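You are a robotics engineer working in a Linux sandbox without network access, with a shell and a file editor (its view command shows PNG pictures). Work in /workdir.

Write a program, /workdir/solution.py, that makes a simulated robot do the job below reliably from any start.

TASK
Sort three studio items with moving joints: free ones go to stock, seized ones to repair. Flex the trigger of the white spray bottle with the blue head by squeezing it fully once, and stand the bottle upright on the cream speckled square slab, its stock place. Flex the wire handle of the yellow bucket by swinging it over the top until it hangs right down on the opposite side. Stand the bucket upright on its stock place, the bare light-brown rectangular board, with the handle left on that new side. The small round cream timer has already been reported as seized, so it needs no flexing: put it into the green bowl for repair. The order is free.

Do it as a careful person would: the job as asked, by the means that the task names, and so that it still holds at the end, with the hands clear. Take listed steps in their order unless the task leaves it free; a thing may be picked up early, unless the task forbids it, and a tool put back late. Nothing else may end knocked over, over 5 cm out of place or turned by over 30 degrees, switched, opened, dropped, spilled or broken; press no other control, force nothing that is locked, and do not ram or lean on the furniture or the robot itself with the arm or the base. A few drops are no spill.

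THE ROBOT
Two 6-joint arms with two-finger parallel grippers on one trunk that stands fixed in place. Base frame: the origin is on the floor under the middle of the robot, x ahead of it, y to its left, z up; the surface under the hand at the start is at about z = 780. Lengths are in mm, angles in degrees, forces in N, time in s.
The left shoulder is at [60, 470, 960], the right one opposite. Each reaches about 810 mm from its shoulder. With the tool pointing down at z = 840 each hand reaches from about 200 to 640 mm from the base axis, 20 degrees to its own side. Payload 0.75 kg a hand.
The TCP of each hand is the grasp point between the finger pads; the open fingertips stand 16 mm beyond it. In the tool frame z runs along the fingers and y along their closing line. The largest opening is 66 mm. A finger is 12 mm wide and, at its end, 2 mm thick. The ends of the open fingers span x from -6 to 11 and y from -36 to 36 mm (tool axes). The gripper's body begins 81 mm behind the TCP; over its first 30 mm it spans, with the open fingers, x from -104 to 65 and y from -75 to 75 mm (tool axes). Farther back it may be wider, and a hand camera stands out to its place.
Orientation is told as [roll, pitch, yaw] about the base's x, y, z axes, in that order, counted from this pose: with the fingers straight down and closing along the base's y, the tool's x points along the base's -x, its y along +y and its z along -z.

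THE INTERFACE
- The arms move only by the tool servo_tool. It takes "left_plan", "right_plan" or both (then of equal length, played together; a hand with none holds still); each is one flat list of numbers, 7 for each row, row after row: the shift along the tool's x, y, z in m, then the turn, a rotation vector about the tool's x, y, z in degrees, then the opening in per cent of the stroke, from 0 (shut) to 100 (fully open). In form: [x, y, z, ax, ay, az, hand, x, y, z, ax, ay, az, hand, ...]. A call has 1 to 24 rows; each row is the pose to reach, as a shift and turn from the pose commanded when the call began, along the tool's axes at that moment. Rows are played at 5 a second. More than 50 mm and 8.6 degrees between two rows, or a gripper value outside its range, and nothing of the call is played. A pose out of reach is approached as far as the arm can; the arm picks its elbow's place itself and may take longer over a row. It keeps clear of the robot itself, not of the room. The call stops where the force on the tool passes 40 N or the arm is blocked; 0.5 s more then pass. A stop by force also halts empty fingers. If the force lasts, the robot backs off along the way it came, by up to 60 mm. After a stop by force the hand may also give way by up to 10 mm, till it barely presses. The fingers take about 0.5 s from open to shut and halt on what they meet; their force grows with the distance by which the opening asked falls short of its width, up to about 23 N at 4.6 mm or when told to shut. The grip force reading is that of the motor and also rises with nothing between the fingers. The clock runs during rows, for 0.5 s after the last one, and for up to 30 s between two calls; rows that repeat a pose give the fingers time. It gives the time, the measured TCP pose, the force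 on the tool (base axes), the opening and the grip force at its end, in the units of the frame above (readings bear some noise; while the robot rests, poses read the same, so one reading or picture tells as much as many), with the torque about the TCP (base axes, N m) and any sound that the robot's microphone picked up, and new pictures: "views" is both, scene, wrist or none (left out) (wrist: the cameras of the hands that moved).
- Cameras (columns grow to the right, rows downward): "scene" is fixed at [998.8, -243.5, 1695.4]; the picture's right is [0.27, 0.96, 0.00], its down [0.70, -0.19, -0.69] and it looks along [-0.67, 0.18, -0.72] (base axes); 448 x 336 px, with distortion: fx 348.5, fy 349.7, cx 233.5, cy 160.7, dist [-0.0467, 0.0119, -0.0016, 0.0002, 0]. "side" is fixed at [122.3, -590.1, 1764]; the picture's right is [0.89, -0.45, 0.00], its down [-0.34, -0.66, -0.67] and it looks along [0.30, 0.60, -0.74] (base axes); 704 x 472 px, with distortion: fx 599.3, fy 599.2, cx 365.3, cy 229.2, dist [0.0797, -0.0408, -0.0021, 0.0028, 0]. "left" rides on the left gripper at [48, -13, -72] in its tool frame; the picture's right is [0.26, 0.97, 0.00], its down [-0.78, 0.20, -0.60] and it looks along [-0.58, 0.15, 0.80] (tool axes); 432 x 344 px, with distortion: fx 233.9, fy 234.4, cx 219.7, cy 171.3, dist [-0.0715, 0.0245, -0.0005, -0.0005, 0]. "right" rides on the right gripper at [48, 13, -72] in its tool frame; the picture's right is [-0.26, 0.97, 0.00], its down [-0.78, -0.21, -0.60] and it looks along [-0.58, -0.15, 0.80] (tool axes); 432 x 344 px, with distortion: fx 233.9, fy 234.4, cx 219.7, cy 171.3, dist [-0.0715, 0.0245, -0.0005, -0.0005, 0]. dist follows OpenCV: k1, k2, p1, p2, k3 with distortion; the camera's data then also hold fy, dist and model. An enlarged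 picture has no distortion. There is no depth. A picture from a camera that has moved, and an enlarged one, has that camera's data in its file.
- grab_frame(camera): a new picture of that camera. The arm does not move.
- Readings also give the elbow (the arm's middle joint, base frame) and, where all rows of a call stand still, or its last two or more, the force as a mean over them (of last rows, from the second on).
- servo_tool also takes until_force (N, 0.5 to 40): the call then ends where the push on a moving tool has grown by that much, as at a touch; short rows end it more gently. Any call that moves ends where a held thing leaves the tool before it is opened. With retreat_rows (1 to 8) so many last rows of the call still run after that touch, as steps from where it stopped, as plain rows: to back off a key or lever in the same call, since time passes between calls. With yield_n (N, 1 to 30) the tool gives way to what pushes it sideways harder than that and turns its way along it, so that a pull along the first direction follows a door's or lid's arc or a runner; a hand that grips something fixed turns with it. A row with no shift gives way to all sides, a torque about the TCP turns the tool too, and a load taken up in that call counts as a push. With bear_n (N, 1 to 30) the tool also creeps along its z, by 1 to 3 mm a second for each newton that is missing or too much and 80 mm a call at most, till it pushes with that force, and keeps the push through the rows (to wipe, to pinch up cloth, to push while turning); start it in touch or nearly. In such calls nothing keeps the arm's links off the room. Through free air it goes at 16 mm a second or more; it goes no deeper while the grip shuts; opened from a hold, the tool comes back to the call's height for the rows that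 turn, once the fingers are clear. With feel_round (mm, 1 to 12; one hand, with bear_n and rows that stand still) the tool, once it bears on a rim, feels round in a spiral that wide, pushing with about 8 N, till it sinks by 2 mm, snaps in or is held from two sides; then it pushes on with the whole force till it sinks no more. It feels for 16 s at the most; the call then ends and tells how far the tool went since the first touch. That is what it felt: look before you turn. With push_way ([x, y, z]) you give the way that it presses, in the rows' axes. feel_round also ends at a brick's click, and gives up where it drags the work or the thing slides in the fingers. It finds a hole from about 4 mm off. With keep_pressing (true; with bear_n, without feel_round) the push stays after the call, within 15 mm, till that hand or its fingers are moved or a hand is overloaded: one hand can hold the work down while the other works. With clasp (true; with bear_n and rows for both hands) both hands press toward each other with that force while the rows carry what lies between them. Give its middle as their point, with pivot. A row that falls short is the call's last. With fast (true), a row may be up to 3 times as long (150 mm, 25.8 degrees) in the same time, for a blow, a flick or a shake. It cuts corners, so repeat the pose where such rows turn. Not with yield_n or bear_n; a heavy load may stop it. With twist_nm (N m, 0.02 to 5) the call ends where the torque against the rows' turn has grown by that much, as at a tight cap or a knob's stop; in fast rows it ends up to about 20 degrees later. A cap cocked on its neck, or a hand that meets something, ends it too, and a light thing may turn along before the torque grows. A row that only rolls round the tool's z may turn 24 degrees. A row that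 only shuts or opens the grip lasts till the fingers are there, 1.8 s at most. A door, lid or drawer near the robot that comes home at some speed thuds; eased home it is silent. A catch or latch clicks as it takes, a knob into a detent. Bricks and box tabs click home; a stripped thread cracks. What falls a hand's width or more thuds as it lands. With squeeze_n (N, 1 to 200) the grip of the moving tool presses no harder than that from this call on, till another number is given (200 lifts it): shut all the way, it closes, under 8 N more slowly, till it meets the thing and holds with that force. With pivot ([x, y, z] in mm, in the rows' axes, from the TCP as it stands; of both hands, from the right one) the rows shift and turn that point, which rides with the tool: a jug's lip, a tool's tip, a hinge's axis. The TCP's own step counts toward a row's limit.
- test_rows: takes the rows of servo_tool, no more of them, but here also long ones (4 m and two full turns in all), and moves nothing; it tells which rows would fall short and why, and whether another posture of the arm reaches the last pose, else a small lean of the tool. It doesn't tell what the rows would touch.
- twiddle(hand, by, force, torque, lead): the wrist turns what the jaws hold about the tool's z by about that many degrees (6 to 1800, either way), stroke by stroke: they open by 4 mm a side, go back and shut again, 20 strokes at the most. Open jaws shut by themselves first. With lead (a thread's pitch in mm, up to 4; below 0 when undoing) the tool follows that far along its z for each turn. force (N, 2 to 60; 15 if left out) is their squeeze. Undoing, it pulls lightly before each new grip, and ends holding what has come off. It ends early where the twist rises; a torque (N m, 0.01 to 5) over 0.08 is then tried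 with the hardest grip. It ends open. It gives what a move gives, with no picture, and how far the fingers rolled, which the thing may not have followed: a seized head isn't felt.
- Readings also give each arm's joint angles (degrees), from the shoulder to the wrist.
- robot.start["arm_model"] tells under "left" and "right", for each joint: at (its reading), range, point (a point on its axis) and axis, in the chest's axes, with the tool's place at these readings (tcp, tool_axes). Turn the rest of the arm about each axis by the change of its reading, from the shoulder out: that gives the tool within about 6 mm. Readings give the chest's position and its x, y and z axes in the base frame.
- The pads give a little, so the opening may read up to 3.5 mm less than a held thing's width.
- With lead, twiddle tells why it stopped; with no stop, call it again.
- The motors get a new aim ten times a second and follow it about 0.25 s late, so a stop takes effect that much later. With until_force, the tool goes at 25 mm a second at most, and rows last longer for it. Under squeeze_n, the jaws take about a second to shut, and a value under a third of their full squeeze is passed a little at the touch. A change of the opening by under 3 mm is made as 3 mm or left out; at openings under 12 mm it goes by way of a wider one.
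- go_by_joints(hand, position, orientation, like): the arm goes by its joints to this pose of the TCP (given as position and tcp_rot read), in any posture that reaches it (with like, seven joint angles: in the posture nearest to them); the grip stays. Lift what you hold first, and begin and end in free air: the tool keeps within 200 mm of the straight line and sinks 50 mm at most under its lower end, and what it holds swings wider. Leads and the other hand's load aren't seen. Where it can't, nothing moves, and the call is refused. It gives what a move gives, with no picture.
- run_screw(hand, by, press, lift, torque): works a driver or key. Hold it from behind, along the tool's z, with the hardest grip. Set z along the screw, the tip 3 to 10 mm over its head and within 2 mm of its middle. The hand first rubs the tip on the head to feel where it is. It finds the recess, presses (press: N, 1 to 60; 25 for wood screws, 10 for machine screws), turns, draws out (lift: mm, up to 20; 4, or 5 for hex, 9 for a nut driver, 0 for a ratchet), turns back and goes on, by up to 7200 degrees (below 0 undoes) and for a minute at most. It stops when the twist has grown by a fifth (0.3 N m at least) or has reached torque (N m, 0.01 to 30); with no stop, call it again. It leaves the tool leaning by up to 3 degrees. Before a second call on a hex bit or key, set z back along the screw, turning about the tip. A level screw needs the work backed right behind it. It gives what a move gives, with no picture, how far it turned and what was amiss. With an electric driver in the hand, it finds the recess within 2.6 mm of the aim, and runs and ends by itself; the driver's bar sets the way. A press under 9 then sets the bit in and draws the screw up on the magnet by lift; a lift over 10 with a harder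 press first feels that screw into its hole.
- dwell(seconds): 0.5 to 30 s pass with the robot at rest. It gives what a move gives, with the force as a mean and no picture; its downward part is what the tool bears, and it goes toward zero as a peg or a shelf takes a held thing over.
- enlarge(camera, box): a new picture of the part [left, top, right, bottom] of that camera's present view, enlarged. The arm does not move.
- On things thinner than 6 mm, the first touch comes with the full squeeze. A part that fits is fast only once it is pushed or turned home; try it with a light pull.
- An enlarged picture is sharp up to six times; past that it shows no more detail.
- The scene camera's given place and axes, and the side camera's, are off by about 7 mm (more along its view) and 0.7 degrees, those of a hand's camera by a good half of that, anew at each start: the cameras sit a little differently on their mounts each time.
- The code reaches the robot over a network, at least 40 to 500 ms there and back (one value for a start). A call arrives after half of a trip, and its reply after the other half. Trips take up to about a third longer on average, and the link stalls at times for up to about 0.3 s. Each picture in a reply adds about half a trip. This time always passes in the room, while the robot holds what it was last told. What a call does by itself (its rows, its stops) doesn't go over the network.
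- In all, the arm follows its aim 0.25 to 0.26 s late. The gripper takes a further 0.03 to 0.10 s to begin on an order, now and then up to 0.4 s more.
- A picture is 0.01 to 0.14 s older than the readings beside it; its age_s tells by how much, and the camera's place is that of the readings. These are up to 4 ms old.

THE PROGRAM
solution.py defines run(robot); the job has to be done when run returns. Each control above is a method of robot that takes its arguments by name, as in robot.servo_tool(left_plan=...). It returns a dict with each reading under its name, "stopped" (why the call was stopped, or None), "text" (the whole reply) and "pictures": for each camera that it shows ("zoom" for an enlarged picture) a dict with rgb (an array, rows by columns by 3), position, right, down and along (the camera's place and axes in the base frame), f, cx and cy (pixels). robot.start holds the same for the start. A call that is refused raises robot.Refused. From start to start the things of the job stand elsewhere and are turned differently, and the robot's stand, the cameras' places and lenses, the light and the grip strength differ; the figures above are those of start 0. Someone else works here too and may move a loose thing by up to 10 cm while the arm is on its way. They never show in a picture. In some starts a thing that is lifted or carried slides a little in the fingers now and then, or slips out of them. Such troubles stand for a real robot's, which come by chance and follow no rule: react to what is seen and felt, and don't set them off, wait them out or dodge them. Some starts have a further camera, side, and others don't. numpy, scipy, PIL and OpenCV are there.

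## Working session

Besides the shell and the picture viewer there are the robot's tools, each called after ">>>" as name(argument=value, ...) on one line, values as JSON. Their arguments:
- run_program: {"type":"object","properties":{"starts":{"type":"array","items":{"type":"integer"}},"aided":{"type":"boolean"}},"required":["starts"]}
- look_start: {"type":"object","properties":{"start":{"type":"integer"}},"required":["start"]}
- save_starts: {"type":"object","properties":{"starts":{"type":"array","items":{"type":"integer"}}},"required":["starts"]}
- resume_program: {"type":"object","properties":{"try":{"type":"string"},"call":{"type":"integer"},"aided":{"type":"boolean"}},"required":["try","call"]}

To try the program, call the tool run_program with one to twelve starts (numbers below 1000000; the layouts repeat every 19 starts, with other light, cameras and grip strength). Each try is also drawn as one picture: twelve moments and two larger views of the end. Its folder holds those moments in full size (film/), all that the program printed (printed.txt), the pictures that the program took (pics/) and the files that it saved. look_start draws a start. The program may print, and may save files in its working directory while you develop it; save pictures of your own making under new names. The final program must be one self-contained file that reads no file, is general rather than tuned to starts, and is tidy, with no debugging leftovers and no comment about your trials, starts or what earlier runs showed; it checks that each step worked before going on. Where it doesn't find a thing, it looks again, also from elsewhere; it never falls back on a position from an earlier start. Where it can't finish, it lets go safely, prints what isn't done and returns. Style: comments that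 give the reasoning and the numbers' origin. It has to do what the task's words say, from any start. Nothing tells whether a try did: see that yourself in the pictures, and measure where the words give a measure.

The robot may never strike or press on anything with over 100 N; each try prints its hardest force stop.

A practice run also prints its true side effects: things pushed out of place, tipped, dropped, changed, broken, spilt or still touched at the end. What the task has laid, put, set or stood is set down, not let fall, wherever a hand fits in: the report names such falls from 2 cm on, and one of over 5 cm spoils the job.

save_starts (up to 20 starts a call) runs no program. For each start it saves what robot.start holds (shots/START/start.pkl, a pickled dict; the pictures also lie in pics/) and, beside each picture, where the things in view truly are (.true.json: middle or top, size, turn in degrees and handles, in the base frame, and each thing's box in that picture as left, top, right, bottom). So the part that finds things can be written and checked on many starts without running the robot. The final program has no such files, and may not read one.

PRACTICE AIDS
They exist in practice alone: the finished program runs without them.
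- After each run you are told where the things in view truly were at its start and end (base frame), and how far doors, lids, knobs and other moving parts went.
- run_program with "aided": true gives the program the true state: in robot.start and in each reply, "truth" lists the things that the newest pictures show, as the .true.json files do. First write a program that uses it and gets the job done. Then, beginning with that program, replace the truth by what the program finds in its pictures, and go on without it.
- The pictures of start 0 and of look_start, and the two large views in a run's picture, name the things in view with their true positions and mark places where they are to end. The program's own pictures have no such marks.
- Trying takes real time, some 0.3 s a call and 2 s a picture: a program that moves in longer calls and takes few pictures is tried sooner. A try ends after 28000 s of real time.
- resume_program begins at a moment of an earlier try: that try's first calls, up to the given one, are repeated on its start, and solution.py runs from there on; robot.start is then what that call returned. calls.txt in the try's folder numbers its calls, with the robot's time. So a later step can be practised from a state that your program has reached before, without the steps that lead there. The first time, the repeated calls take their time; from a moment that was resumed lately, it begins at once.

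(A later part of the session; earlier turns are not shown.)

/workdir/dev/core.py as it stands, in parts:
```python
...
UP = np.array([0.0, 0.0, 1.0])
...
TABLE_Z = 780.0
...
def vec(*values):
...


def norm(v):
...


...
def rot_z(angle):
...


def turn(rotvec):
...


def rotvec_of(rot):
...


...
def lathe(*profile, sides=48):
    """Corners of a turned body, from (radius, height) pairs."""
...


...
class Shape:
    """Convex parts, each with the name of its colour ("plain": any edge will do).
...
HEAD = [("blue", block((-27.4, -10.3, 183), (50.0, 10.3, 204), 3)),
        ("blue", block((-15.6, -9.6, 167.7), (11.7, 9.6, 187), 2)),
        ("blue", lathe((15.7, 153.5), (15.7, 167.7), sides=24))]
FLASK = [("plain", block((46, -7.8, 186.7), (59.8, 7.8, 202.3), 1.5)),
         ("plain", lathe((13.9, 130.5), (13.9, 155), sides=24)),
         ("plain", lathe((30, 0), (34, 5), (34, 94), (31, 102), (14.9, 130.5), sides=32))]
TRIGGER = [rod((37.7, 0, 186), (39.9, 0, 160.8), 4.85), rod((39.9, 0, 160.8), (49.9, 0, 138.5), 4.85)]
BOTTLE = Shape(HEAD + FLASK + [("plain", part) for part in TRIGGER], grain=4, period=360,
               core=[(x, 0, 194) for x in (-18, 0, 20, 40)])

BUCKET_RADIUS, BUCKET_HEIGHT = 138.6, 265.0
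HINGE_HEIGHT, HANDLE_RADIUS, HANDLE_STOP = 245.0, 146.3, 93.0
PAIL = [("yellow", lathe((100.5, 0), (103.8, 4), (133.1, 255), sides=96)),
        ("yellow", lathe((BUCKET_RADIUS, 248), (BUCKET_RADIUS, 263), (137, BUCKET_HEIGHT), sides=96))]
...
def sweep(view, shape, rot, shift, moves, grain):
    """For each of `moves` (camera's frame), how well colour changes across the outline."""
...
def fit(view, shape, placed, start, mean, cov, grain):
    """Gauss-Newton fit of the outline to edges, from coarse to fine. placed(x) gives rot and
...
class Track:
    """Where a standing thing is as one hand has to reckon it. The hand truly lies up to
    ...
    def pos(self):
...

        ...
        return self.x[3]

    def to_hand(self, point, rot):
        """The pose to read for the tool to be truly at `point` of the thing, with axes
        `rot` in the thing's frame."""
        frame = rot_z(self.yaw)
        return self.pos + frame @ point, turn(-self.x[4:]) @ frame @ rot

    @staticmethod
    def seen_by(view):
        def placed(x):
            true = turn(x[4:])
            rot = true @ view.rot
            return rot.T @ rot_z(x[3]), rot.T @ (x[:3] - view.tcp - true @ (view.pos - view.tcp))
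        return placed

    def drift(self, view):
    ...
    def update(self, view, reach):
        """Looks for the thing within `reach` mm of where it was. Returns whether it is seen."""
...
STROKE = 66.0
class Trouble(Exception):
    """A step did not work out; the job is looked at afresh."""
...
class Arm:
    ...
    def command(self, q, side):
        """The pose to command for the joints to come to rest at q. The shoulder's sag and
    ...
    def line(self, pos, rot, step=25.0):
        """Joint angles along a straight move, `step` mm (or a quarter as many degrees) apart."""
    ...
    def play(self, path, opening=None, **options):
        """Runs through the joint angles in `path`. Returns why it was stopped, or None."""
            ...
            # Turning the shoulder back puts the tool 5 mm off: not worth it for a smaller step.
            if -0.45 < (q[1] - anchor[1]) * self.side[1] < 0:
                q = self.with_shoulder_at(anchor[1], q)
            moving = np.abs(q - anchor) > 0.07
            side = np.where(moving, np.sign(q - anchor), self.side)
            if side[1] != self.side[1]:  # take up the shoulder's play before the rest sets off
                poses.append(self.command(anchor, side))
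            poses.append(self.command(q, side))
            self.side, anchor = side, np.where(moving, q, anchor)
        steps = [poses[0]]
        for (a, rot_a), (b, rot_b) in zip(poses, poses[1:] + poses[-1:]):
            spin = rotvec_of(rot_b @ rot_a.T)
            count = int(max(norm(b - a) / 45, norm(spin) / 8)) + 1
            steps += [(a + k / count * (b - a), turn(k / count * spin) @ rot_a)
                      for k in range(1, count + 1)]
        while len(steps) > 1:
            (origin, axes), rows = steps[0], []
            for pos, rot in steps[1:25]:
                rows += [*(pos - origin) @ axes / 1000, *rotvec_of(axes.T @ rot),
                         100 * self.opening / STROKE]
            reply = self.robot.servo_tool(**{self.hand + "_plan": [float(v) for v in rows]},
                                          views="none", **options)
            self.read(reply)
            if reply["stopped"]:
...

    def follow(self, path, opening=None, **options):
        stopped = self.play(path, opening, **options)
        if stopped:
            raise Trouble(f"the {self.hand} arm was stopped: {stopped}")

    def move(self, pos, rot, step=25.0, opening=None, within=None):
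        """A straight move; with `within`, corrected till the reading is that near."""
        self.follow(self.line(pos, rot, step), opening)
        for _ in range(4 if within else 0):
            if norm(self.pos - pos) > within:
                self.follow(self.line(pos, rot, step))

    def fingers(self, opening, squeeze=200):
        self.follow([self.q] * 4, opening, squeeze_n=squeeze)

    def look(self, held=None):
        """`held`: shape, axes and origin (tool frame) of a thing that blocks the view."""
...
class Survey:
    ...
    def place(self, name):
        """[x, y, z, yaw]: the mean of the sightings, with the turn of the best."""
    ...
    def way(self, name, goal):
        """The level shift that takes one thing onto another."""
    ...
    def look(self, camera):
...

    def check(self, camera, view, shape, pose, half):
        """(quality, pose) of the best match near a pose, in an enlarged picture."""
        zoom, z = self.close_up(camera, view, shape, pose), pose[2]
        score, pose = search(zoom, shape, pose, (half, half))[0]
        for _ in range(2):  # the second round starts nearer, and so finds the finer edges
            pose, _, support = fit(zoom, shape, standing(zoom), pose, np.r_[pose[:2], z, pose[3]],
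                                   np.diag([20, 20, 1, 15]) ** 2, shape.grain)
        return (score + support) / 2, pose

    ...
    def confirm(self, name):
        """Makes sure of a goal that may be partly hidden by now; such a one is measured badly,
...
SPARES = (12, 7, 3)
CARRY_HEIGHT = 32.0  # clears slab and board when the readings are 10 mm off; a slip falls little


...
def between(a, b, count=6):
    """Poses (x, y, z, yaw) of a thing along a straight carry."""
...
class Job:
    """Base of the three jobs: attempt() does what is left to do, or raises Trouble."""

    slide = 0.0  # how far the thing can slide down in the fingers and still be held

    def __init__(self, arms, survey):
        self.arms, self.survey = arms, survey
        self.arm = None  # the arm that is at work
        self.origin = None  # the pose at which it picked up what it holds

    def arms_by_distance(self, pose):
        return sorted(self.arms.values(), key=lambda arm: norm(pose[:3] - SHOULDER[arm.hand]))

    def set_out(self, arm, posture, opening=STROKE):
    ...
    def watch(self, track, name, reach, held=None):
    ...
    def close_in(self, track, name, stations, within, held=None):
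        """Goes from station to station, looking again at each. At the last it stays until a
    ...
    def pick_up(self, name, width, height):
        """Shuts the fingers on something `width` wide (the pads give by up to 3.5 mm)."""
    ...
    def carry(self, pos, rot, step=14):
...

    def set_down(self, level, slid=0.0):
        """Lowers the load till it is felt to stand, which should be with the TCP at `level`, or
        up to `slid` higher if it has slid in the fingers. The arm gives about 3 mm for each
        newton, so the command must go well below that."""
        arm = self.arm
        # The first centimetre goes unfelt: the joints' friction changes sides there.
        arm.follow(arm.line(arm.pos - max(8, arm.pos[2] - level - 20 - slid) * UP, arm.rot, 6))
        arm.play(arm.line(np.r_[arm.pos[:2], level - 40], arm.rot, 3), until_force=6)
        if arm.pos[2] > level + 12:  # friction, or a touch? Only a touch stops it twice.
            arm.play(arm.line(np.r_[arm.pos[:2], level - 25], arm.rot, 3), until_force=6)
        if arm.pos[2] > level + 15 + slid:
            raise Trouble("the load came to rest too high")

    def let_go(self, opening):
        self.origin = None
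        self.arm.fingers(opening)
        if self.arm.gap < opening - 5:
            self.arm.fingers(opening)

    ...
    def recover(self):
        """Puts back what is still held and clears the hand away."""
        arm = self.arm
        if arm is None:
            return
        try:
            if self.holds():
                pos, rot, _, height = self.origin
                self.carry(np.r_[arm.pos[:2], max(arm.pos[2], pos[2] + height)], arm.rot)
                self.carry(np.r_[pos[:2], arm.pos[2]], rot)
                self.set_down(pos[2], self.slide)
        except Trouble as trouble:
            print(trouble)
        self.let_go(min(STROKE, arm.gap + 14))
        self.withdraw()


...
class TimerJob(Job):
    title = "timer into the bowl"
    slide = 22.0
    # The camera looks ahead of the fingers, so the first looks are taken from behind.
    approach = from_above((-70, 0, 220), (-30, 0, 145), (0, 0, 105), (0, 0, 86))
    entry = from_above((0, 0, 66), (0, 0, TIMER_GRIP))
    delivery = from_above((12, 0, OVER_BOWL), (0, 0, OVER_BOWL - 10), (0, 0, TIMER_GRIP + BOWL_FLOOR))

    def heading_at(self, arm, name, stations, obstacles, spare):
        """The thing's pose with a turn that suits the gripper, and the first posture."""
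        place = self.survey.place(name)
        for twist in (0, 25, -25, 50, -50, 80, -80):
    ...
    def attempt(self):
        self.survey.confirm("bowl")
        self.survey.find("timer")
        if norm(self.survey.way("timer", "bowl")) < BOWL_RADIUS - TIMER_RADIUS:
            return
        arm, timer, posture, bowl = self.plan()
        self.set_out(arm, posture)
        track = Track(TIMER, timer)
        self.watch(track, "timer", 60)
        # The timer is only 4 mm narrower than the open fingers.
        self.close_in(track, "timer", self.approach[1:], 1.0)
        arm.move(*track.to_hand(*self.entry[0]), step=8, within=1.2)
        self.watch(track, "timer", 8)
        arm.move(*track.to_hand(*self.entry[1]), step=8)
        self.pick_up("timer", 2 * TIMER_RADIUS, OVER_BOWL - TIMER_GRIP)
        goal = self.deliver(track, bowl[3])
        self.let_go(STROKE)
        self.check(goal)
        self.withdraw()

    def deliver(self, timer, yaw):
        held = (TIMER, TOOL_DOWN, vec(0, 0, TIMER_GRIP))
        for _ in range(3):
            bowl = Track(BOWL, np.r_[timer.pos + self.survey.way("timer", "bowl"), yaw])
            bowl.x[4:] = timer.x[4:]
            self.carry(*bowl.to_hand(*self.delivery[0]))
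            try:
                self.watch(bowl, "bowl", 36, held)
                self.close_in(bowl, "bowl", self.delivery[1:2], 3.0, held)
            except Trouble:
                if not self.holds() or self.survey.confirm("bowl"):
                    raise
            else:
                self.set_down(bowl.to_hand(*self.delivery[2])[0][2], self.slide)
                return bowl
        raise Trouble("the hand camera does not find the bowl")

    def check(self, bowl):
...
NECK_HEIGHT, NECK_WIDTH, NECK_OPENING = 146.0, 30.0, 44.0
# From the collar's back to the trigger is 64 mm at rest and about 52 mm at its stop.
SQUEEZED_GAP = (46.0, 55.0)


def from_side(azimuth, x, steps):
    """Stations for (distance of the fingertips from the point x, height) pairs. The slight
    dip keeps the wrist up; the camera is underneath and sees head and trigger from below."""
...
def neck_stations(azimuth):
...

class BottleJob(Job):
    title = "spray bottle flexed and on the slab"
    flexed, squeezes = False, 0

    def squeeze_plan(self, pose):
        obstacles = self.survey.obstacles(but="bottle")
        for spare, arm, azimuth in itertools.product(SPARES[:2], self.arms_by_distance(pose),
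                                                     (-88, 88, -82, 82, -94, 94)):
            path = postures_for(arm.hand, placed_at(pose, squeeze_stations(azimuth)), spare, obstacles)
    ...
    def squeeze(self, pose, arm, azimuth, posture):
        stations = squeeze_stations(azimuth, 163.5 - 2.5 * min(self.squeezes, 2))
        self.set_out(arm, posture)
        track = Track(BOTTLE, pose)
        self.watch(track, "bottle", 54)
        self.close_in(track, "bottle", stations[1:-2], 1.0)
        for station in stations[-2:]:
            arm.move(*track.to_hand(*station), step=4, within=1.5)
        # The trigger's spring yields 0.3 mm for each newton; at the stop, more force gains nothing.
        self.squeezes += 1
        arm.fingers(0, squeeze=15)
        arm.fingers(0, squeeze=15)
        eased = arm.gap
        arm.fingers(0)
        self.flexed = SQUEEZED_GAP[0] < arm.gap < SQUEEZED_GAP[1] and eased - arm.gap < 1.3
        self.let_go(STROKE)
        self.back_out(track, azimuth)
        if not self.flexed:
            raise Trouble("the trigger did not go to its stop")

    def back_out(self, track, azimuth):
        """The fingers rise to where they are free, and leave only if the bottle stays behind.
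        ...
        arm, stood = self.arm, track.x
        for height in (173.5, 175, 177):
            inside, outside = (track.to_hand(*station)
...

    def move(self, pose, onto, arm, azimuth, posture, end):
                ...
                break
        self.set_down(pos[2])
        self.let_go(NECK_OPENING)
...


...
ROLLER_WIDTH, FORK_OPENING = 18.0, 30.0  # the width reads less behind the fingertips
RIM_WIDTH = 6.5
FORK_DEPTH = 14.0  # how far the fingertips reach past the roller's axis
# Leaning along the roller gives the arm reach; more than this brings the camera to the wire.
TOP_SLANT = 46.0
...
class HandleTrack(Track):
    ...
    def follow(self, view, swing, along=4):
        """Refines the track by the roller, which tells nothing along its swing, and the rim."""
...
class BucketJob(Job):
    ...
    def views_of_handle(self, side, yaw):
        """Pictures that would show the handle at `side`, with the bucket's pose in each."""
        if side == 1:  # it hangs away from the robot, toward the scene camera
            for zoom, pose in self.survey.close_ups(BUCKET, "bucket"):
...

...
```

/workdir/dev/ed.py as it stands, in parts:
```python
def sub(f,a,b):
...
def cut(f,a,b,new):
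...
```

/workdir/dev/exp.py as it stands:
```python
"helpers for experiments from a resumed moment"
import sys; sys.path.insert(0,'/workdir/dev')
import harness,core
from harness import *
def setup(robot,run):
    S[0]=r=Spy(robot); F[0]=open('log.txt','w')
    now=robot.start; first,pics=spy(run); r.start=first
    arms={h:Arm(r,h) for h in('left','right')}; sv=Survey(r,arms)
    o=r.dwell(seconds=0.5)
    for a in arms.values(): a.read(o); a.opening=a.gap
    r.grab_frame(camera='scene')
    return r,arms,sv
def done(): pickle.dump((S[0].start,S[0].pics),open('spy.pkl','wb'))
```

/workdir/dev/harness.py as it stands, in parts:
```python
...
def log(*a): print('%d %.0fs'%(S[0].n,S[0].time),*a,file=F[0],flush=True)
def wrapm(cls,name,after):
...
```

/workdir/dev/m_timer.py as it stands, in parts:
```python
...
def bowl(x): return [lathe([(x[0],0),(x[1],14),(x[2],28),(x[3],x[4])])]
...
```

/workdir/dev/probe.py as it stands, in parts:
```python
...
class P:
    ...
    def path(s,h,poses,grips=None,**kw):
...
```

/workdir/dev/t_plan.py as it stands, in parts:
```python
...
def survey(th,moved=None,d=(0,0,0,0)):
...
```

View /workdir/dev/m.png

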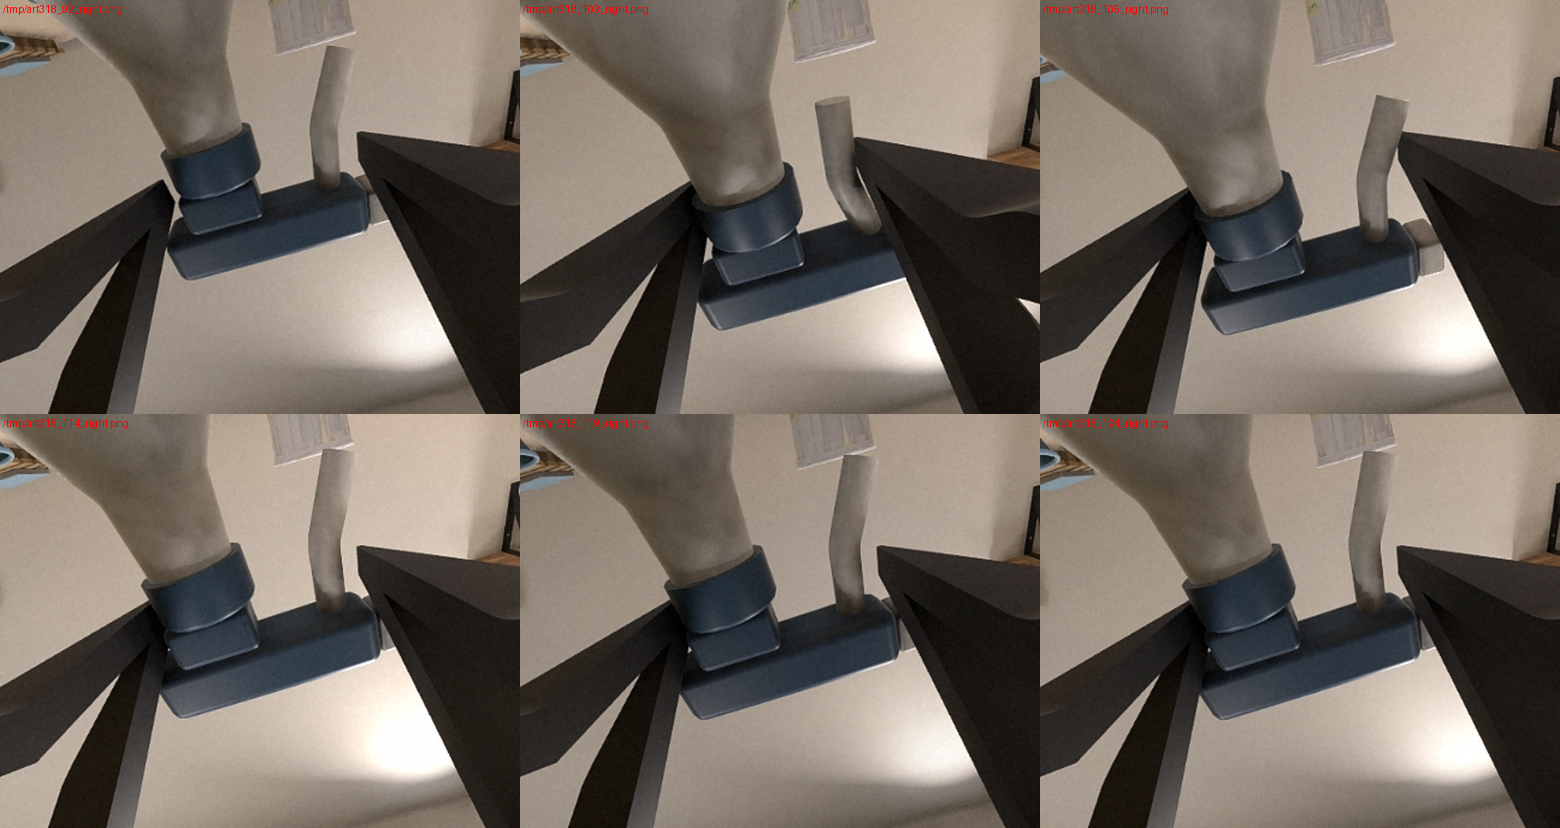

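```bash
cd /workdir; cat > solution.py <<'E'
import sys; sys.path.insert(0,'/workdir/dev')
from exp import *
def run(robot):
    r,arms,sv=setup(robot,'035_start318')
    a=arms['right']; a.opening=66; a.side=vec(1,1,-1,0,0,0)*0; a.side[1]=1
    track=Track(BOTTLE,vec(551.9,36.4,789.8,94.7)); track.x[4:]=(5.5,5.3,.6); track.cov=np.diag([1,1,1,.5,.5,.5,.5])**2; track.last=a.look()
    inside,outside=from_side(-88,14.7,[(-10,173.5),(10,173.5)]); x0=track.x.copy(); F0=rot_z(94.7)
    def show(tag):
        r.grab_frame(camera='scene'); track.cov=track.cov+np.diag([3,3,2,1,0,0,0])**2; ok=track.update(a.look(),8); t=r.th['water sprayer']
        print(tag,'hand',(a.pos-x0[:3])@F0,'bottle',(track.pos-x0[:3])@F0,'rel',(a.pos-track.pos)@F0,'%.2f'%track.support,t['centre'],t['yaw'],t.get('tilt'),t['foot_top_z'][0])
    show('start')
    goal=Track(BOTTLE,x0[:4]); goal.x=x0
    for k in range(3):
        a.move(*goal.to_hand(*inside),step=4); show(k)
    for k in range(4):
        a.move(*track.to_hand(*inside),step=4); show('c%d'%k)
    a.move(*track.to_hand(*outside),step=5); show('out')
    done()
E
```

```text
(no output)
```

>>> resume_program(try="035_start318", call=104, aided=true)

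```text
start 318: the program ran to its end; ended at 120 s after 29 calls; force stops 0; side effects: mister is still touched; picture: runs/042_start318/film.png
truly, at the start (base frame, mm): kitchen timer middle [300.0, 164.0, 797.0], turned -68.0 degrees; scrap bowl middle [350.0, 310.0, 806.0], turned -90.0 degrees; reclaim bucket handle middle [347.0, -290.0, 1018.0], turned to 93.0 degrees (shut 93.0, open -93.0); trigger of the water sprayer middle [570.0, 42.0, 939.0], turned to -0.0 degrees (shut 0.0, open 22.0); water sprayer middle [570.0, 13.0, 882.0], turned -90.0 degrees; kiln shelf middle [554.0, 264.0, 785.0], turned 83.0 degrees; reclaim bucket middle [480.0, -290.0, 912.0], turned -90.0 degrees; spare board middle [400.0, -30.0, 783.0], turned -90.0 degrees
truly, at the end (base frame, mm): kitchen timer middle [353.0, 307.0, 804.0], turned -43.0 degrees; scrap bowl middle [350.0, 310.0, 806.0], turned -90.0 degrees; reclaim bucket handle middle [347.0, -290.0, 1018.0], turned to 93.0 degrees (shut 93.0, open -93.0); trigger of the water sprayer middle [566.0, 35.0, 939.0], turned to -0.0 degrees (shut 0.0, open 22.0); water sprayer middle [565.0, 6.0, 882.0], turned -92.0 degrees; kiln shelf middle [554.0, 264.0, 785.0], turned 83.0 degrees; reclaim bucket middle [480.0, -290.0, 912.0], turned -90.0 degrees; spare board middle [400.0, -30.0, 783.0], turned -90.0 degrees; clay slab middle [778.0, -46.0, 796.0], turned -90.0 degrees; ware board middle [777.0, -58.0, 783.0], turned -90.0 degrees; sgraffito tool middle [773.0, 124.0, 794.0], turned -80.0 degrees; pencil middle [772.0, 151.0, 784.0], turned -33.0 degrees; paper pattern middle [720.0, 240.0, 781.0], its own corners [[591.0, 277.0, 780.0], [668.0, 119.0, 780.0], [839.0, 202.0,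 786.0], [777.0, 330.0, 787.0]], 100% lying open; slip brush middle [752.0, -242.0, 841.0], turned -56.0 degrees; dial middle [353.0, 307.0, 835.0], turned to -0.0 degrees (shut 0.0, open 355.0); slip cup middle [792.0, -242.0, 808.0], turned -90.0 degrees
truly, parts that move: reclaim bucket handle turns from 93 (shut) to -93 (open) degrees: 93 at the start, 93 to 93 on the way, 93 at the end; trigger of the water sprayer turns from 0 (shut) to 22 (open) degrees: -0 at the start, -0 to 22 on the way, -0 at the end; dial turns from 0 (shut) to 355 (open) degrees: 0 at the start, 0 to 0.6 on the way, -0 at the end
start hand [ 16.4   8.  161. ] bottle [-0.   0.7 -0.1] rel [ 16.4   7.3 161.1] 0.60 [569.0, 15.0, 882.0] -90.0 0 780.0
0 hand [ 14.5   4.8 172.5] bottle [-2.3 -0.7  2.3] rel [ 16.8   5.5 170.2] 0.49 [569.0, 15.0, 882.0] -91.0 0 780.0
1 hand [ 14.6   6.4 174.5] bottle [-1.9 -0.1  2.1] rel [ 16.5   6.5 172.4] 0.50 [569.0, 15.0, 882.0] -91.0 0 780.0
2 hand [ 14.7   6.6 174. ] bottle [-1.9  0.1  2.1] rel [ 16.6   6.5 171.9] 0.51 [569.0, 15.0, 882.0] -91.0 0 780.0
c0 hand [ 13.6   7.5 169.3] bottle [-1.8 -0.1  2.1] rel [ 15.3   7.6 167.2] 0.51 [569.0, 15.0, 882.0] -91.0 0 780.0
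c1 hand [ 14.5   6.3 176. ] bottle [-2.  -0.5  2.3] rel [ 16.5   6.8 173.7] 0.51 [569.0, 15.0, 882.0] -90.0 0 780.0
c2 hand [ 13.4   6.4 175.1] bottle [-2.4  0.1  2.1] rel [ 15.8   6.3 173. ] 0.49 [569.0, 14.0, 882.0] -89.0 0 780.0
c3 hand [ 11.3   5.8 175.1] bottle [-3.8  0.1  1.9] rel [ 15.1   5.7 173.2] 0.51 [569.0, 12.0, 882.0] -87.0 0 780.0
out hand [  8.6  25.5 181.1] bottle [-7.8  4.   1.3] rel [ 16.4  21.5 179.8] 0.56 [565.0, 6.0, 882.0] -92.0 0 780.0
```

```bash
cd /workdir/dev; python3 - <<'E'
from ed import *
# ---- arm
sub('50_arm.py','''            self.side, anchor = side, np.where(moving, q, anchor)
        steps = [poses[0]]
''','''            self.side, anchor = side, np.where(moving, q, anchor)
        return self.send(poses, **options)

    def send(self, poses, **options):
        """Sends the command from the first of `poses` through the others, in rows that the
        robot accepts. The last row is repeated, to give the joints time."""
        steps = [poses[0]]
''')
cut('50_arm.py','    def follow(self, path','    def move(self, pos','''    def follow(self, path, opening=None, **options):
        stopped = self.play(path, opening, **options)
        if stopped and "force" in stopped and self.q[2] < 45:
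            # With the elbow nearly straight its friction alone can read as 40 N, so once more.
            nearest = np.argmin(np.abs(path - self.q).sum(1))
            stopped = self.play(path[nearest:], opening, **options)
        if stopped:
            raise Trouble(f"the {self.hand} arm was stopped: {stopped}")

    def ease(self):
        """After a touch the arm leans on its load, and would spring down when it lets go."""
        leaning, self.side = self.side, np.zeros(6)
        self.send([self.command(self.q, leaning), self.command(self.q, self.side)])

''')
# ---- job
sub('70_job.py','''    slide = 0.0  # how far the thing can slide down in the fingers and still be held

''','')
sub('70_job.py','''CARRY_HEIGHT = 32.0  # clears slab and board when the readings are 10 mm off; a slip falls little
''','''# A load may stand this much sooner than expected: it may have slid, and the readings err.
# Any more could be the bowl's rim, which is 44 mm over its floor.
LEEWAY = 37.0
''')
cut('70_job.py','    def set_down(self','    def let_go','''    def set_down(self, level):
        """Lowers the load till it is felt to stand, which should be with the TCP at `level`.
        The arm gives about 3 mm for each newton, so the command must go well below that."""
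        arm = self.arm
        # The first centimetre goes unfelt: the joints' friction changes sides there.
        arm.follow(arm.line(arm.pos - max(8, arm.pos[2] - level - LEEWAY - 5) * UP, arm.rot, 6))
        arm.play(arm.line(np.r_[arm.pos[:2], level - 40], arm.rot, 3), until_force=6)
        if arm.pos[2] > level + 12:  # friction, or a touch? Only a touch stops it twice.
            arm.play(arm.line(np.r_[arm.pos[:2], level - 25], arm.rot, 3), until_force=6)
        arm.ease()
        if arm.pos[2] > level + LEEWAY:
            raise Trouble("the load came to rest too high")

''')
sub('70_job.py','self.set_down(pos[2], self.slide)','self.set_down(pos[2])')
# ---- timer
sub('72_timer.py','    slide = 22.0\n','')
cut('72_timer.py','            try:\n                self.watch(bowl','    def check(self','''            seen = bowl.update(self.arm.look(held), 36)
            if seen:
                self.carry(*bowl.to_hand(*self.delivery[1]))
            # The timer hides most of the bowl now; failing a last look, the fixed cameras vouch.
            if (seen and bowl.update(self.arm.look(held), 12)) or (self.survey.confirm("bowl") and seen):
                self.carry(*bowl.to_hand(*self.delivery[1]))
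                self.set_down(bowl.to_hand(*self.delivery[2])[0][2])
                return bowl
        raise Trouble("the hand camera does not find the bowl")

''')
# ---- bottle
sub('20_shapes.py','''               core=[(x, 0, 194) for x in (-18, 0, 20, 40)])
''','''               core=[(x, 0, 194) for x in (-18, 0, 20, 40)])
# In the fingers it is seen from just below the neck, so its parts cover one another upward.
HELD_BOTTLE = Shape([("white", FLASK[2][1]), ("white", lathe((13.9, 130.5), (13.9, 153.5), sides=24)),
                     *HEAD[::-1], ("plain", TRIGGER[1])], grain=4, core=[(0, 0, 125), (0, 0, 140)])
''')
sub('74_bottle.py','''SQUEEZED_GAP = (46.0, 55.0)
''','''SQUEEZED_GAP = (46.0, 55.0)
# Of its foot over the table. That clears the slab; and should it slip, the table catches it
# before its head comes down on the sloping fingers, 30 mm under it, which would tip it.
BOTTLE_LIFT = 26.0
''')
sub('74_bottle.py','''class BottleJob(Job):''','''def grip_in(view, eye, station):
    """The station at which the fingers hold the bottle that they took at `station`, for it may
    slide down and tip about their closing line; None if it isn't made out."""
    point, rot = station

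    def placed(x):
        axes = eye.rot.T @ turn(x[3:]) @ rot.T
        return axes, eye.rot.T @ (x[:3] - eye.pos) - axes @ point

    found, moves = [], np.mgrid[-8:35:1.0, -1:2, -12:13:1.5].reshape(3, -1).T
    for tilt in range(-12, 25, 4):
        score = sweep(view, HELD_BOTTLE, *placed(vec(0, 0, 0, 0, tilt, 0)), moves @ eye.rot, 1.5)
        x, _, support = fit(view, HELD_BOTTLE, placed, np.r_[moves[np.argmax(score)], 0, tilt, 0],
                            np.zeros(6), np.diag([15, 2, 8, 6, 12, 3]) ** 2, 3)
        found.append((score.max() + support, x))
    quality, x = max(found, key=lambda item: item[0])
    rot = rot @ turn([0, *x[4:]]).T  # its turn about its own axis doesn't matter
    return (point - rot @ x[:3], rot) if quality > 0.7 else None


class BottleJob(Job):''')
cut('74_bottle.py',"        # The trigger's spring yields","        self.let_go(STROKE)","""        # The trigger's spring yields 0.3 mm for each newton; at its stop only the pads give,
        # by a tenth of a millimetre at most.
        self.squeezes += 1
        arm.fingers(0, squeeze=15)
        gap, force = arm.gap, arm.grip
        arm.fingers(0)
        self.flexed = (SQUEEZED_GAP[0] < arm.gap < SQUEEZED_GAP[1]
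                       and gap - arm.gap < max(1.0, 0.2 * (arm.grip - force)))
""")
cut('74_bottle.py','        for height in (173.5, 175, 177):',None,'''        for height in (173.5, 175, 172):
            places = []
            for station in from_side(azimuth, 14.0, [(-10, height), (10, height)]):
                track.x = stood
                arm.move(*track.to_hand(*station), step=4, within=1.5)
                track.cov = track.cov + np.diag([3, 3, 2, 1, 0, 0, 0]) ** 2
                track.update(arm.look(), 24)
                places.append(track.pos)
            if norm(places[1] - places[0]) < 11:
                return
        raise Trouble("the bottle clings to the fingers")

    def move(self, pose, onto, arm, azimuth, posture, end):
        stations = neck_stations(azimuth)
        self.set_out(arm, posture, NECK_OPENING)
        track = Track(BOTTLE, pose)
        self.watch(track, "bottle", 54)
        self.close_in(track, "bottle", stations[1:-1], 2.0)
        arm.move(*track.to_hand(*stations[-1]), step=8, within=2)
        start, lift = track.x[:4].copy(), BOTTLE_LIFT - (pose[2] - TABLE_Z)
        self.pick_up("bottle", NECK_WIDTH, lift)
        track.x[2] += lift
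        grip = self.keep_upright(track, start, stations[-1], stations[-1])
        beside = (end[:3] - self.survey.place(onto)[:3]) * (1, 1, 0)
        for _ in range(3):  # the goal may be moved while the bottle is on its way
            goal = start + np.r_[self.survey.way("bottle", onto) + beside + lift * UP, end[3] - pose[3]]
            for stop in between(track.x[:4], goal, int(norm((goal - track.x[:4])[:2]) / 90) + 2)[1:]:
                track.x[:4] = stop
                self.carry(*track.to_hand(*grip))
                grip = self.keep_upright(track, start, stations[-1], grip)
            if self.survey.confirm(onto):
                break
        self.set_down(track.to_hand(*grip)[0][2] - lift + end[2] - pose[2])
        self.let_go(NECK_OPENING)
        self.survey.seen["bottle"] = {"hand": end}

    def keep_upright(self, track, start, station, grip):
        """If the bottle has shifted in the fingers (by more than a picture errs), the hand brings
        it back upright and to its height. Returns the grip as it then is."""
        arm = self.arm
        for _ in range(3):
            seen = grip_in(arm.look(), arm.eye, station)
            if seen is None or (norm(seen[0] - grip[0]) < 5 and norm(rotvec_of(seen[1] @ grip[1].T)) < 3):
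                break
            grip = seen
            self.origin = (*track.to_hand(*grip, start), arm.gap, self.origin[3])
            self.carry(*track.to_hand(*grip), step=6)
        return grip


''')
cut('40_track.py','    def to_hand(self','    @staticmethod','''    def to_hand(self, point, rot, pose=None):
        """The pose to read for the tool to be truly at `point` of the thing, with axes `rot`
        in the thing's frame; with `pose`, for the thing standing there instead."""
        pose = self.x if pose is None else pose
        frame = rot_z(pose[3])
        return pose[:3] + frame @ point, turn(-self.x[4:]) @ frame @ rot

''')
sub('76_bucket.py','''RIM_WIDTH = 6.5
''','''RIM_WIDTH = 6.5
CARRY_HEIGHT = 32.0  # clears the board when the arm sags by 20 mm more; a slip falls little
''')
sub('76_bucket.py','# it hangs away from the robot, toward the scene camera','# it hangs away from the robot, where the hands see it badly')
E
sh build.sh; cat >> harness.py <<'E'
def gi(view,r,eye,station): log('  grip',None if r is None else '%s %s'%(r[0]-station[0],rotvec_of(station[1].T@r[1])))
wrapm(core,'grip_in',gi)
E
python3 -c "import harness"; python3 -m pyflakes core.py 2>/dev/null; cp stub.py ../solution.py; cat summ.py
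```

```text
import json,glob,pickle
for i in range(19):
    th={}
    for c in ['scene','side','left','right']:
        try:
            for t in json.load(open(f'shots/{i}/pics/000_{c}.true.json'))['things']: th.setdefault(t['name'],t)
        except FileNotFoundError: pass
    s=pickle.load(open(f'shots/{i}/start.pkl','rb'))
    print('==',i,[ (c, s[c]['rgb'].shape[:2], s[c]['f'],s[c]['position'].tolist()) for c in ('scene','side') if c in s], s['left_position'],s['right_position'], s['chest position'])
    for n,t in sorted(th.items()):
        print('   ',n,{k:v for k,v in t.items() if k not in('name','box','tilt','moves')})
```

>>> run_program(starts=[314,316,318,307,305,320], aided=true)

```text
start 314: the program ran to its end; ended at 336 s after 307 calls; force stops 0; side effects: none; picture: runs/043_start314/film.png
truly, at the start (base frame, mm): kitchen timer middle [373.0, 285.0, 797.0], turned 162.0 degrees; scrap bowl middle [339.0, 500.0, 806.0], turned -101.0 degrees; reclaim bucket handle middle [297.0, -240.0, 1018.0], turned to 93.0 degrees (shut 93.0, open -93.0); trigger of the water sprayer middle [520.0, 92.0, 939.0], turned to -0.0 degrees (shut 0.0, open 22.0); water sprayer middle [520.0, 63.0, 882.0], turned -90.0 degrees; kiln shelf middle [527.0, 269.0, 785.0], turned 94.0 degrees; reclaim bucket middle [430.0, -240.0, 912.0], turned -90.0 degrees; spare board middle [350.0, 20.0, 783.0], turned -90.0 degrees; dial middle [373.0, 285.0, 828.0], turned to 0.0 degrees (shut 0.0, open 355.0); pat of clay middle [553.0, -496.0, 800.0], turned -2.0 degrees; pat of clay middle [553.0, -400.0, 800.0], turned -90.0 degrees
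truly, at the end (base frame, mm): kitchen timer middle [336.0, 501.0, 804.0], turned -163.0 degrees; scrap bowl middle [339.0, 500.0, 806.0], turned -101.0 degrees; reclaim bucket handle middle [465.0, -48.0, 1025.0], turned to -93.0 degrees (shut 93.0, open -93.0); trigger of the water sprayer middle [533.0, 297.0, 950.0], turned to -0.0 degrees (shut 0.0, open 22.0); water sprayer middle [516.0, 273.0, 892.0], turned -126.0 degrees; kiln shelf middle [535.0, 265.0, 785.0], turned 91.0 degrees; reclaim bucket middle [352.0, 22.0, 919.0], turned -122.0 degrees; spare board middle [350.0, 20.0, 783.0], turned -90.0 degrees; dial middle [336.0, 501.0, 835.0], turned to 0.0 degrees (shut 0.0, open 355.0); pat of clay middle [553.0, -496.0, 800.0], turned -2.0 degrees; pat of clay middle [553.0, -400.0, 800.0], turned -90.0 degrees
truly, parts that move: reclaim bucket handle turns from 93 (shut) to -93 (open) degrees: 93 at the start, -93 to 93 on the way, -93 at the end; trigger of the water sprayer turns from 0 (shut) to 22 (open) degrees: -0 at the start, -0 to 22 on the way, -0 at the end; dial turns from 0 (shut) to 355 (open) degrees: 0 at the start, 0 to 0 on the way, 0 at the end
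done: timer into the bowl
done: spray bottle flexed and on the slab
done: bucket handle swung over and bucket on the board

start 316: the program ran to its end; ended at 443 s after 335 calls; force stops 0; side effects: none; picture: runs/043_start316/film.png
truly, at the start (base frame, mm): kitchen timer middle [272.0, 221.0, 797.0], turned 138.0 degrees; scrap bowl middle [300.0, 360.0, 806.0], turned -90.0 degrees; reclaim bucket handle middle [297.0, -240.0, 1018.0], turned to 93.0 degrees (shut 93.0, open -93.0); trigger of the water sprayer middle [531.0, 71.0, 939.0], turned to -0.0 degrees (shut 0.0, open 22.0); water sprayer middle [528.0, 42.0, 882.0], turned -97.0 degrees; kiln shelf middle [499.0, 316.0, 785.0], turned 175.0 degrees; reclaim bucket middle [430.0, -240.0, 912.0], turned -90.0 degrees; spare board middle [350.0, 20.0, 783.0], turned -90.0 degrees; dial middle [272.0, 221.0, 828.0], turned to 0.0 degrees (shut 0.0, open 355.0); pat of clay middle [553.0, -496.0, 800.0], turned -2.0 degrees; pat of clay middle [553.0, -400.0, 800.0], turned -90.0 degrees
truly, at the end (base frame, mm): kitchen timer middle [302.0, 361.0, 804.0], turned 165.0 degrees; scrap bowl middle [300.0, 360.0, 806.0], turned -90.0 degrees; reclaim bucket handle middle [464.0, -4.0, 1025.0], turned to -93.0 degrees (shut 93.0, open -93.0); trigger of the water sprayer middle [489.0, 357.0, 949.0], turned to -0.0 degrees (shut 0.0, open 22.0); water sprayer middle [496.0, 328.0, 892.0], turned -75.0 degrees; kiln shelf middle [499.0, 316.0, 785.0], turned 175.0 degrees; reclaim bucket middle [338.0, 37.0, 919.0], turned -108.0 degrees; spare board middle [350.0, 20.0, 783.0], turned -90.0 degrees; dial middle [302.0, 361.0, 835.0], turned to 0.0 degrees (shut 0.0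, open 355.0); pat of clay middle [553.0, -496.0, 800.0], turned -2.0 degrees; pat of clay middle [553.0, -400.0, 800.0], turned -90.0 degrees
truly, parts that move: reclaim bucket handle turns from 93 (shut) to -93 (open) degrees: 93 at the start, -93 to 93 on the way, -93 at the end; trigger of the water sprayer turns from 0 (shut) to 22 (open) degrees: -0 at the start, -0 to 22 on the way, -0 at the end; dial turns from 0 (shut) to 355 (open) degrees: 0 at the start, 0 to 0 on the way, 0 at the end; left table drawer slides from 0 (shut) to 330 (open) mm: 0 at the start, 0 to 0 on the way, 0 at the end
done: timer into the bowl
done: spray bottle flexed and on the slab
bucket handle swung over and bucket on the board: the fingers missed the rim; looking again
done: bucket handle swung over and bucket on the board

start 318: the program ran to its end; ended at 355 s after 343 calls; force stops 0; side effects: none; picture: runs/043_start318/film.png
truly, at the start (base frame, mm): kitchen timer middle [300.0, 164.0, 797.0], turned -68.0 degrees; scrap bowl middle [350.0, 310.0, 806.0], turned -90.0 degrees; reclaim bucket handle middle [347.0, -290.0, 1018.0], turned to 93.0 degrees (shut 93.0, open -93.0); trigger of the water sprayer middle [570.0, 42.0, 939.0], turned to -0.0 degrees (shut 0.0, open 22.0); water sprayer middle [570.0, 13.0, 882.0], turned -90.0 degrees; kiln shelf middle [554.0, 264.0, 785.0], turned 83.0 degrees; reclaim bucket middle [480.0, -290.0, 912.0], turned -90.0 degrees; spare board middle [400.0, -30.0, 783.0], turned -90.0 degrees
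truly, at the end (base frame, mm): kitchen timer middle [352.0, 309.0, 804.0], turned -58.0 degrees; scrap bowl middle [351.0, 309.0, 806.0], turned -90.0 degrees; reclaim bucket handle middle [534.0, -38.0, 1025.0], turned to -93.0 degrees (shut 93.0, open -93.0); trigger of the water sprayer middle [556.0, 299.0, 949.0], turned to -0.0 degrees (shut 0.0, open 22.0); water sprayer middle [554.0, 270.0, 892.0], turned -95.0 degrees; kiln shelf middle [554.0, 264.0, 785.0], turned 83.0 degrees; reclaim bucket middle [402.0, -36.0, 919.0], turned -91.0 degrees; spare board middle [400.0, -30.0, 783.0], turned -90.0 degrees; dial middle [352.0, 309.0, 835.0], turned to 0.0 degrees (shut 0.0, open 355.0)
truly, parts that move: reclaim bucket handle turns from 93 (shut) to -93 (open) degrees: 93 at the start, -93 to 93 on the way, -93 at the end; trigger of the water sprayer turns from 0 (shut) to 22 (open) degrees: -0 at the start, -0 to 22 on the way, -0 at the end; dial turns from 0 (shut) to 355 (open) degrees: 0 at the start, 0 to 0 on the way, 0 at the end
timer into the bowl: the timer is no longer where it was; looking again
done: timer into the bowl
done: spray bottle flexed and on the slab
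bucket handle swung over and bucket on the board: the right arm was stopped: stopped in row 6 (right hand): the held thing left the tool; the commanded pose is now the measured one; looking again
done: bucket handle swung over and bucket on the board

start 307: the program ran to its end; ended at 350 s after 329 calls; force stops 0; side effects: none; picture: runs/043_start307/film.png
truly, at the start (base frame, mm): kitchen timer middle [402.0, 219.0, 797.0], turned 73.0 degrees; scrap bowl middle [354.0, 460.0, 806.0], turned 117.0 degrees; reclaim bucket handle middle [347.0, -240.0, 1018.0], turned to 93.0 degrees (shut 93.0, open -93.0); trigger of the water sprayer middle [570.0, 92.0, 939.0], turned to -0.0 degrees (shut 0.0, open 22.0); water sprayer middle [570.0, 63.0, 882.0], turned -90.0 degrees; kiln shelf middle [553.0, 335.0, 785.0], turned -97.0 degrees; reclaim bucket middle [480.0, -240.0, 912.0], turned -90.0 degrees; spare board middle [400.0, 20.0, 783.0], turned -90.0 degrees; dial middle [402.0, 219.0, 828.0], turned to 0.0 degrees (shut 0.0, open 355.0)
truly, at the end (base frame, mm): kitchen timer middle [355.0, 461.0, 804.0], turned 109.0 degrees; scrap bowl middle [354.0, 460.0, 806.0], turned 117.0 degrees; reclaim bucket handle middle [509.0, -55.0, 1025.0], turned to -93.0 degrees (shut 93.0, open -93.0); trigger of the water sprayer middle [551.0, 386.0, 949.0], turned to -0.0 degrees (shut 0.0, open 22.0); water sprayer middle [551.0, 356.0, 892.0], turned -89.0 degrees; kiln shelf middle [553.0, 335.0, 785.0], turned -97.0 degrees; reclaim bucket middle [405.0, 28.0, 919.0], turned -128.0 degrees; spare board middle [400.0, 20.0, 783.0], turned -90.0 degrees; dial middle [355.0, 461.0, 835.0], turned to 0.0 degrees (shut 0.0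, open 355.0)
truly, parts that move: reclaim bucket handle turns from 93 (shut) to -93 (open) degrees: 93 at the start, -93 to 93 on the way, -93 at the end; trigger of the water sprayer turns from 0 (shut) to 22 (open) degrees: -0 at the start, -0 to 22 on the way, -0 at the end; dial turns from 0 (shut) to 355 (open) degrees: 0 at the start, 0 to 0 on the way, 0 at the end
done: timer into the bowl
done: spray bottle flexed and on the slab
done: bucket handle swung over and bucket on the board

start 305: the program ran to its end; ended at 323 s after 327 calls; force stops 0; side effects: none; picture: runs/043_start305/film.png
truly, at the start (base frame, mm): kitchen timer middle [324.0, 93.0, 797.0], turned -142.0 degrees; scrap bowl middle [335.0, 275.0, 806.0], turned -120.0 degrees; reclaim bucket handle middle [347.0, -390.0, 1018.0], turned to 93.0 degrees (shut 93.0, open -93.0); trigger of the water sprayer middle [570.0, -58.0, 939.0], turned to -0.0 degrees (shut 0.0, open 22.0); water sprayer middle [570.0, -87.0, 882.0], turned -90.0 degrees; kiln shelf middle [540.0, 174.0, 785.0], turned -171.0 degrees; reclaim bucket middle [480.0, -390.0, 912.0], turned -90.0 degrees; spare board middle [400.0, -130.0, 783.0], turned -90.0 degrees
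truly, at the end (base frame, mm): kitchen timer middle [341.0, 276.0, 804.0], turned -121.0 degrees; scrap bowl middle [336.0, 275.0, 806.0], turned -120.0 degrees; reclaim bucket handle middle [514.0, -196.0, 1025.0], turned to -93.0 degrees (shut 93.0, open -93.0); trigger of the water sprayer middle [545.0, 216.0, 949.0], turned to -0.0 degrees (shut 0.0, open 22.0); water sprayer middle [543.0, 187.0, 892.0], turned -94.0 degrees; kiln shelf middle [540.0, 174.0, 785.0], turned -171.0 degrees; reclaim bucket middle [397.0, -133.0, 919.0], turned -118.0 degrees; spare board middle [400.0, -130.0, 783.0], turned -90.0 degrees; dial middle [341.0, 276.0, 835.0], turned to 0.1 degrees (shut 0.0, open 355.0)
truly, parts that move: reclaim bucket handle turns from 93 (shut) to -93 (open) degrees: 93 at the start, -93 to 93 on the way, -93 at the end; trigger of the water sprayer turns from 0 (shut) to 22 (open) degrees: -0 at the start, -0 to 22 on the way, -0 at the end; dial turns from 0 (shut) to 355 (open) degrees: 0 at the start, 0 to 0.1 on the way, 0.1 at the end
done: timer into the bowl
done: spray bottle flexed and on the slab
done: bucket handle swung over and bucket on the board

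start 320: the program ran to its end; ended at 422 s after 351 calls; force stops 0; side effects: none; picture: runs/043_start320/film.png
truly, at the start (base frame, mm): kitchen timer middle [368.0, 312.0, 797.0], turned -6.0 degrees; scrap bowl middle [432.0, 467.0, 806.0], turned 168.0 degrees; reclaim bucket handle middle [347.0, -240.0, 1018.0], turned to 93.0 degrees (shut 93.0, open -93.0); trigger of the water sprayer middle [570.0, 92.0, 939.0], turned to -0.0 degrees (shut 0.0, open 22.0); water sprayer middle [570.0, 63.0, 882.0], turned -90.0 degrees; kiln shelf middle [510.0, 270.0, 785.0], turned -90.0 degrees; reclaim bucket middle [480.0, -240.0, 912.0], turned -90.0 degrees; spare board middle [400.0, 20.0, 783.0], turned -90.0 degrees; dial middle [368.0, 312.0, 828.0], turned to 0.0 degrees (shut 0.0, open 355.0)
truly, at the end (base frame, mm): kitchen timer middle [436.0, 465.0, 804.0], turned 20.0 degrees; scrap bowl middle [433.0, 467.0, 806.0], turned 168.0 degrees; reclaim bucket handle middle [514.0, -40.0, 1025.0], turned to -93.0 degrees (shut 93.0, open -93.0); trigger of the water sprayer middle [519.0, 315.0, 949.0], turned to -0.0 degrees (shut 0.0, open 22.0); water sprayer middle [520.0, 286.0, 892.0], turned -89.0 degrees; kiln shelf middle [510.0, 270.0, 785.0], turned -90.0 degrees; reclaim bucket middle [398.0, 24.0, 919.0], turned -119.0 degrees; spare board middle [400.0, 20.0, 783.0], turned -90.0 degrees; dial middle [436.0, 465.0, 835.0], turned to 0.0 degrees (shut 0.0, open 355.0)
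truly, parts that move: reclaim bucket handle turns from 93 (shut) to -93 (open) degrees: 93 at the start, -93 to 93 on the way, -93 at the end; trigger of the water sprayer turns from 0 (shut) to 22 (open) degrees: -0 at the start, -0 to 22 on the way, -0 at the end; dial turns from 0 (shut) to 355 (open) degrees: 0 at the start, 0 to 0 on the way, 0 at the end
done: timer into the bowl
done: spray bottle flexed and on the slab
done: bucket handle swung over and bucket on the board
```

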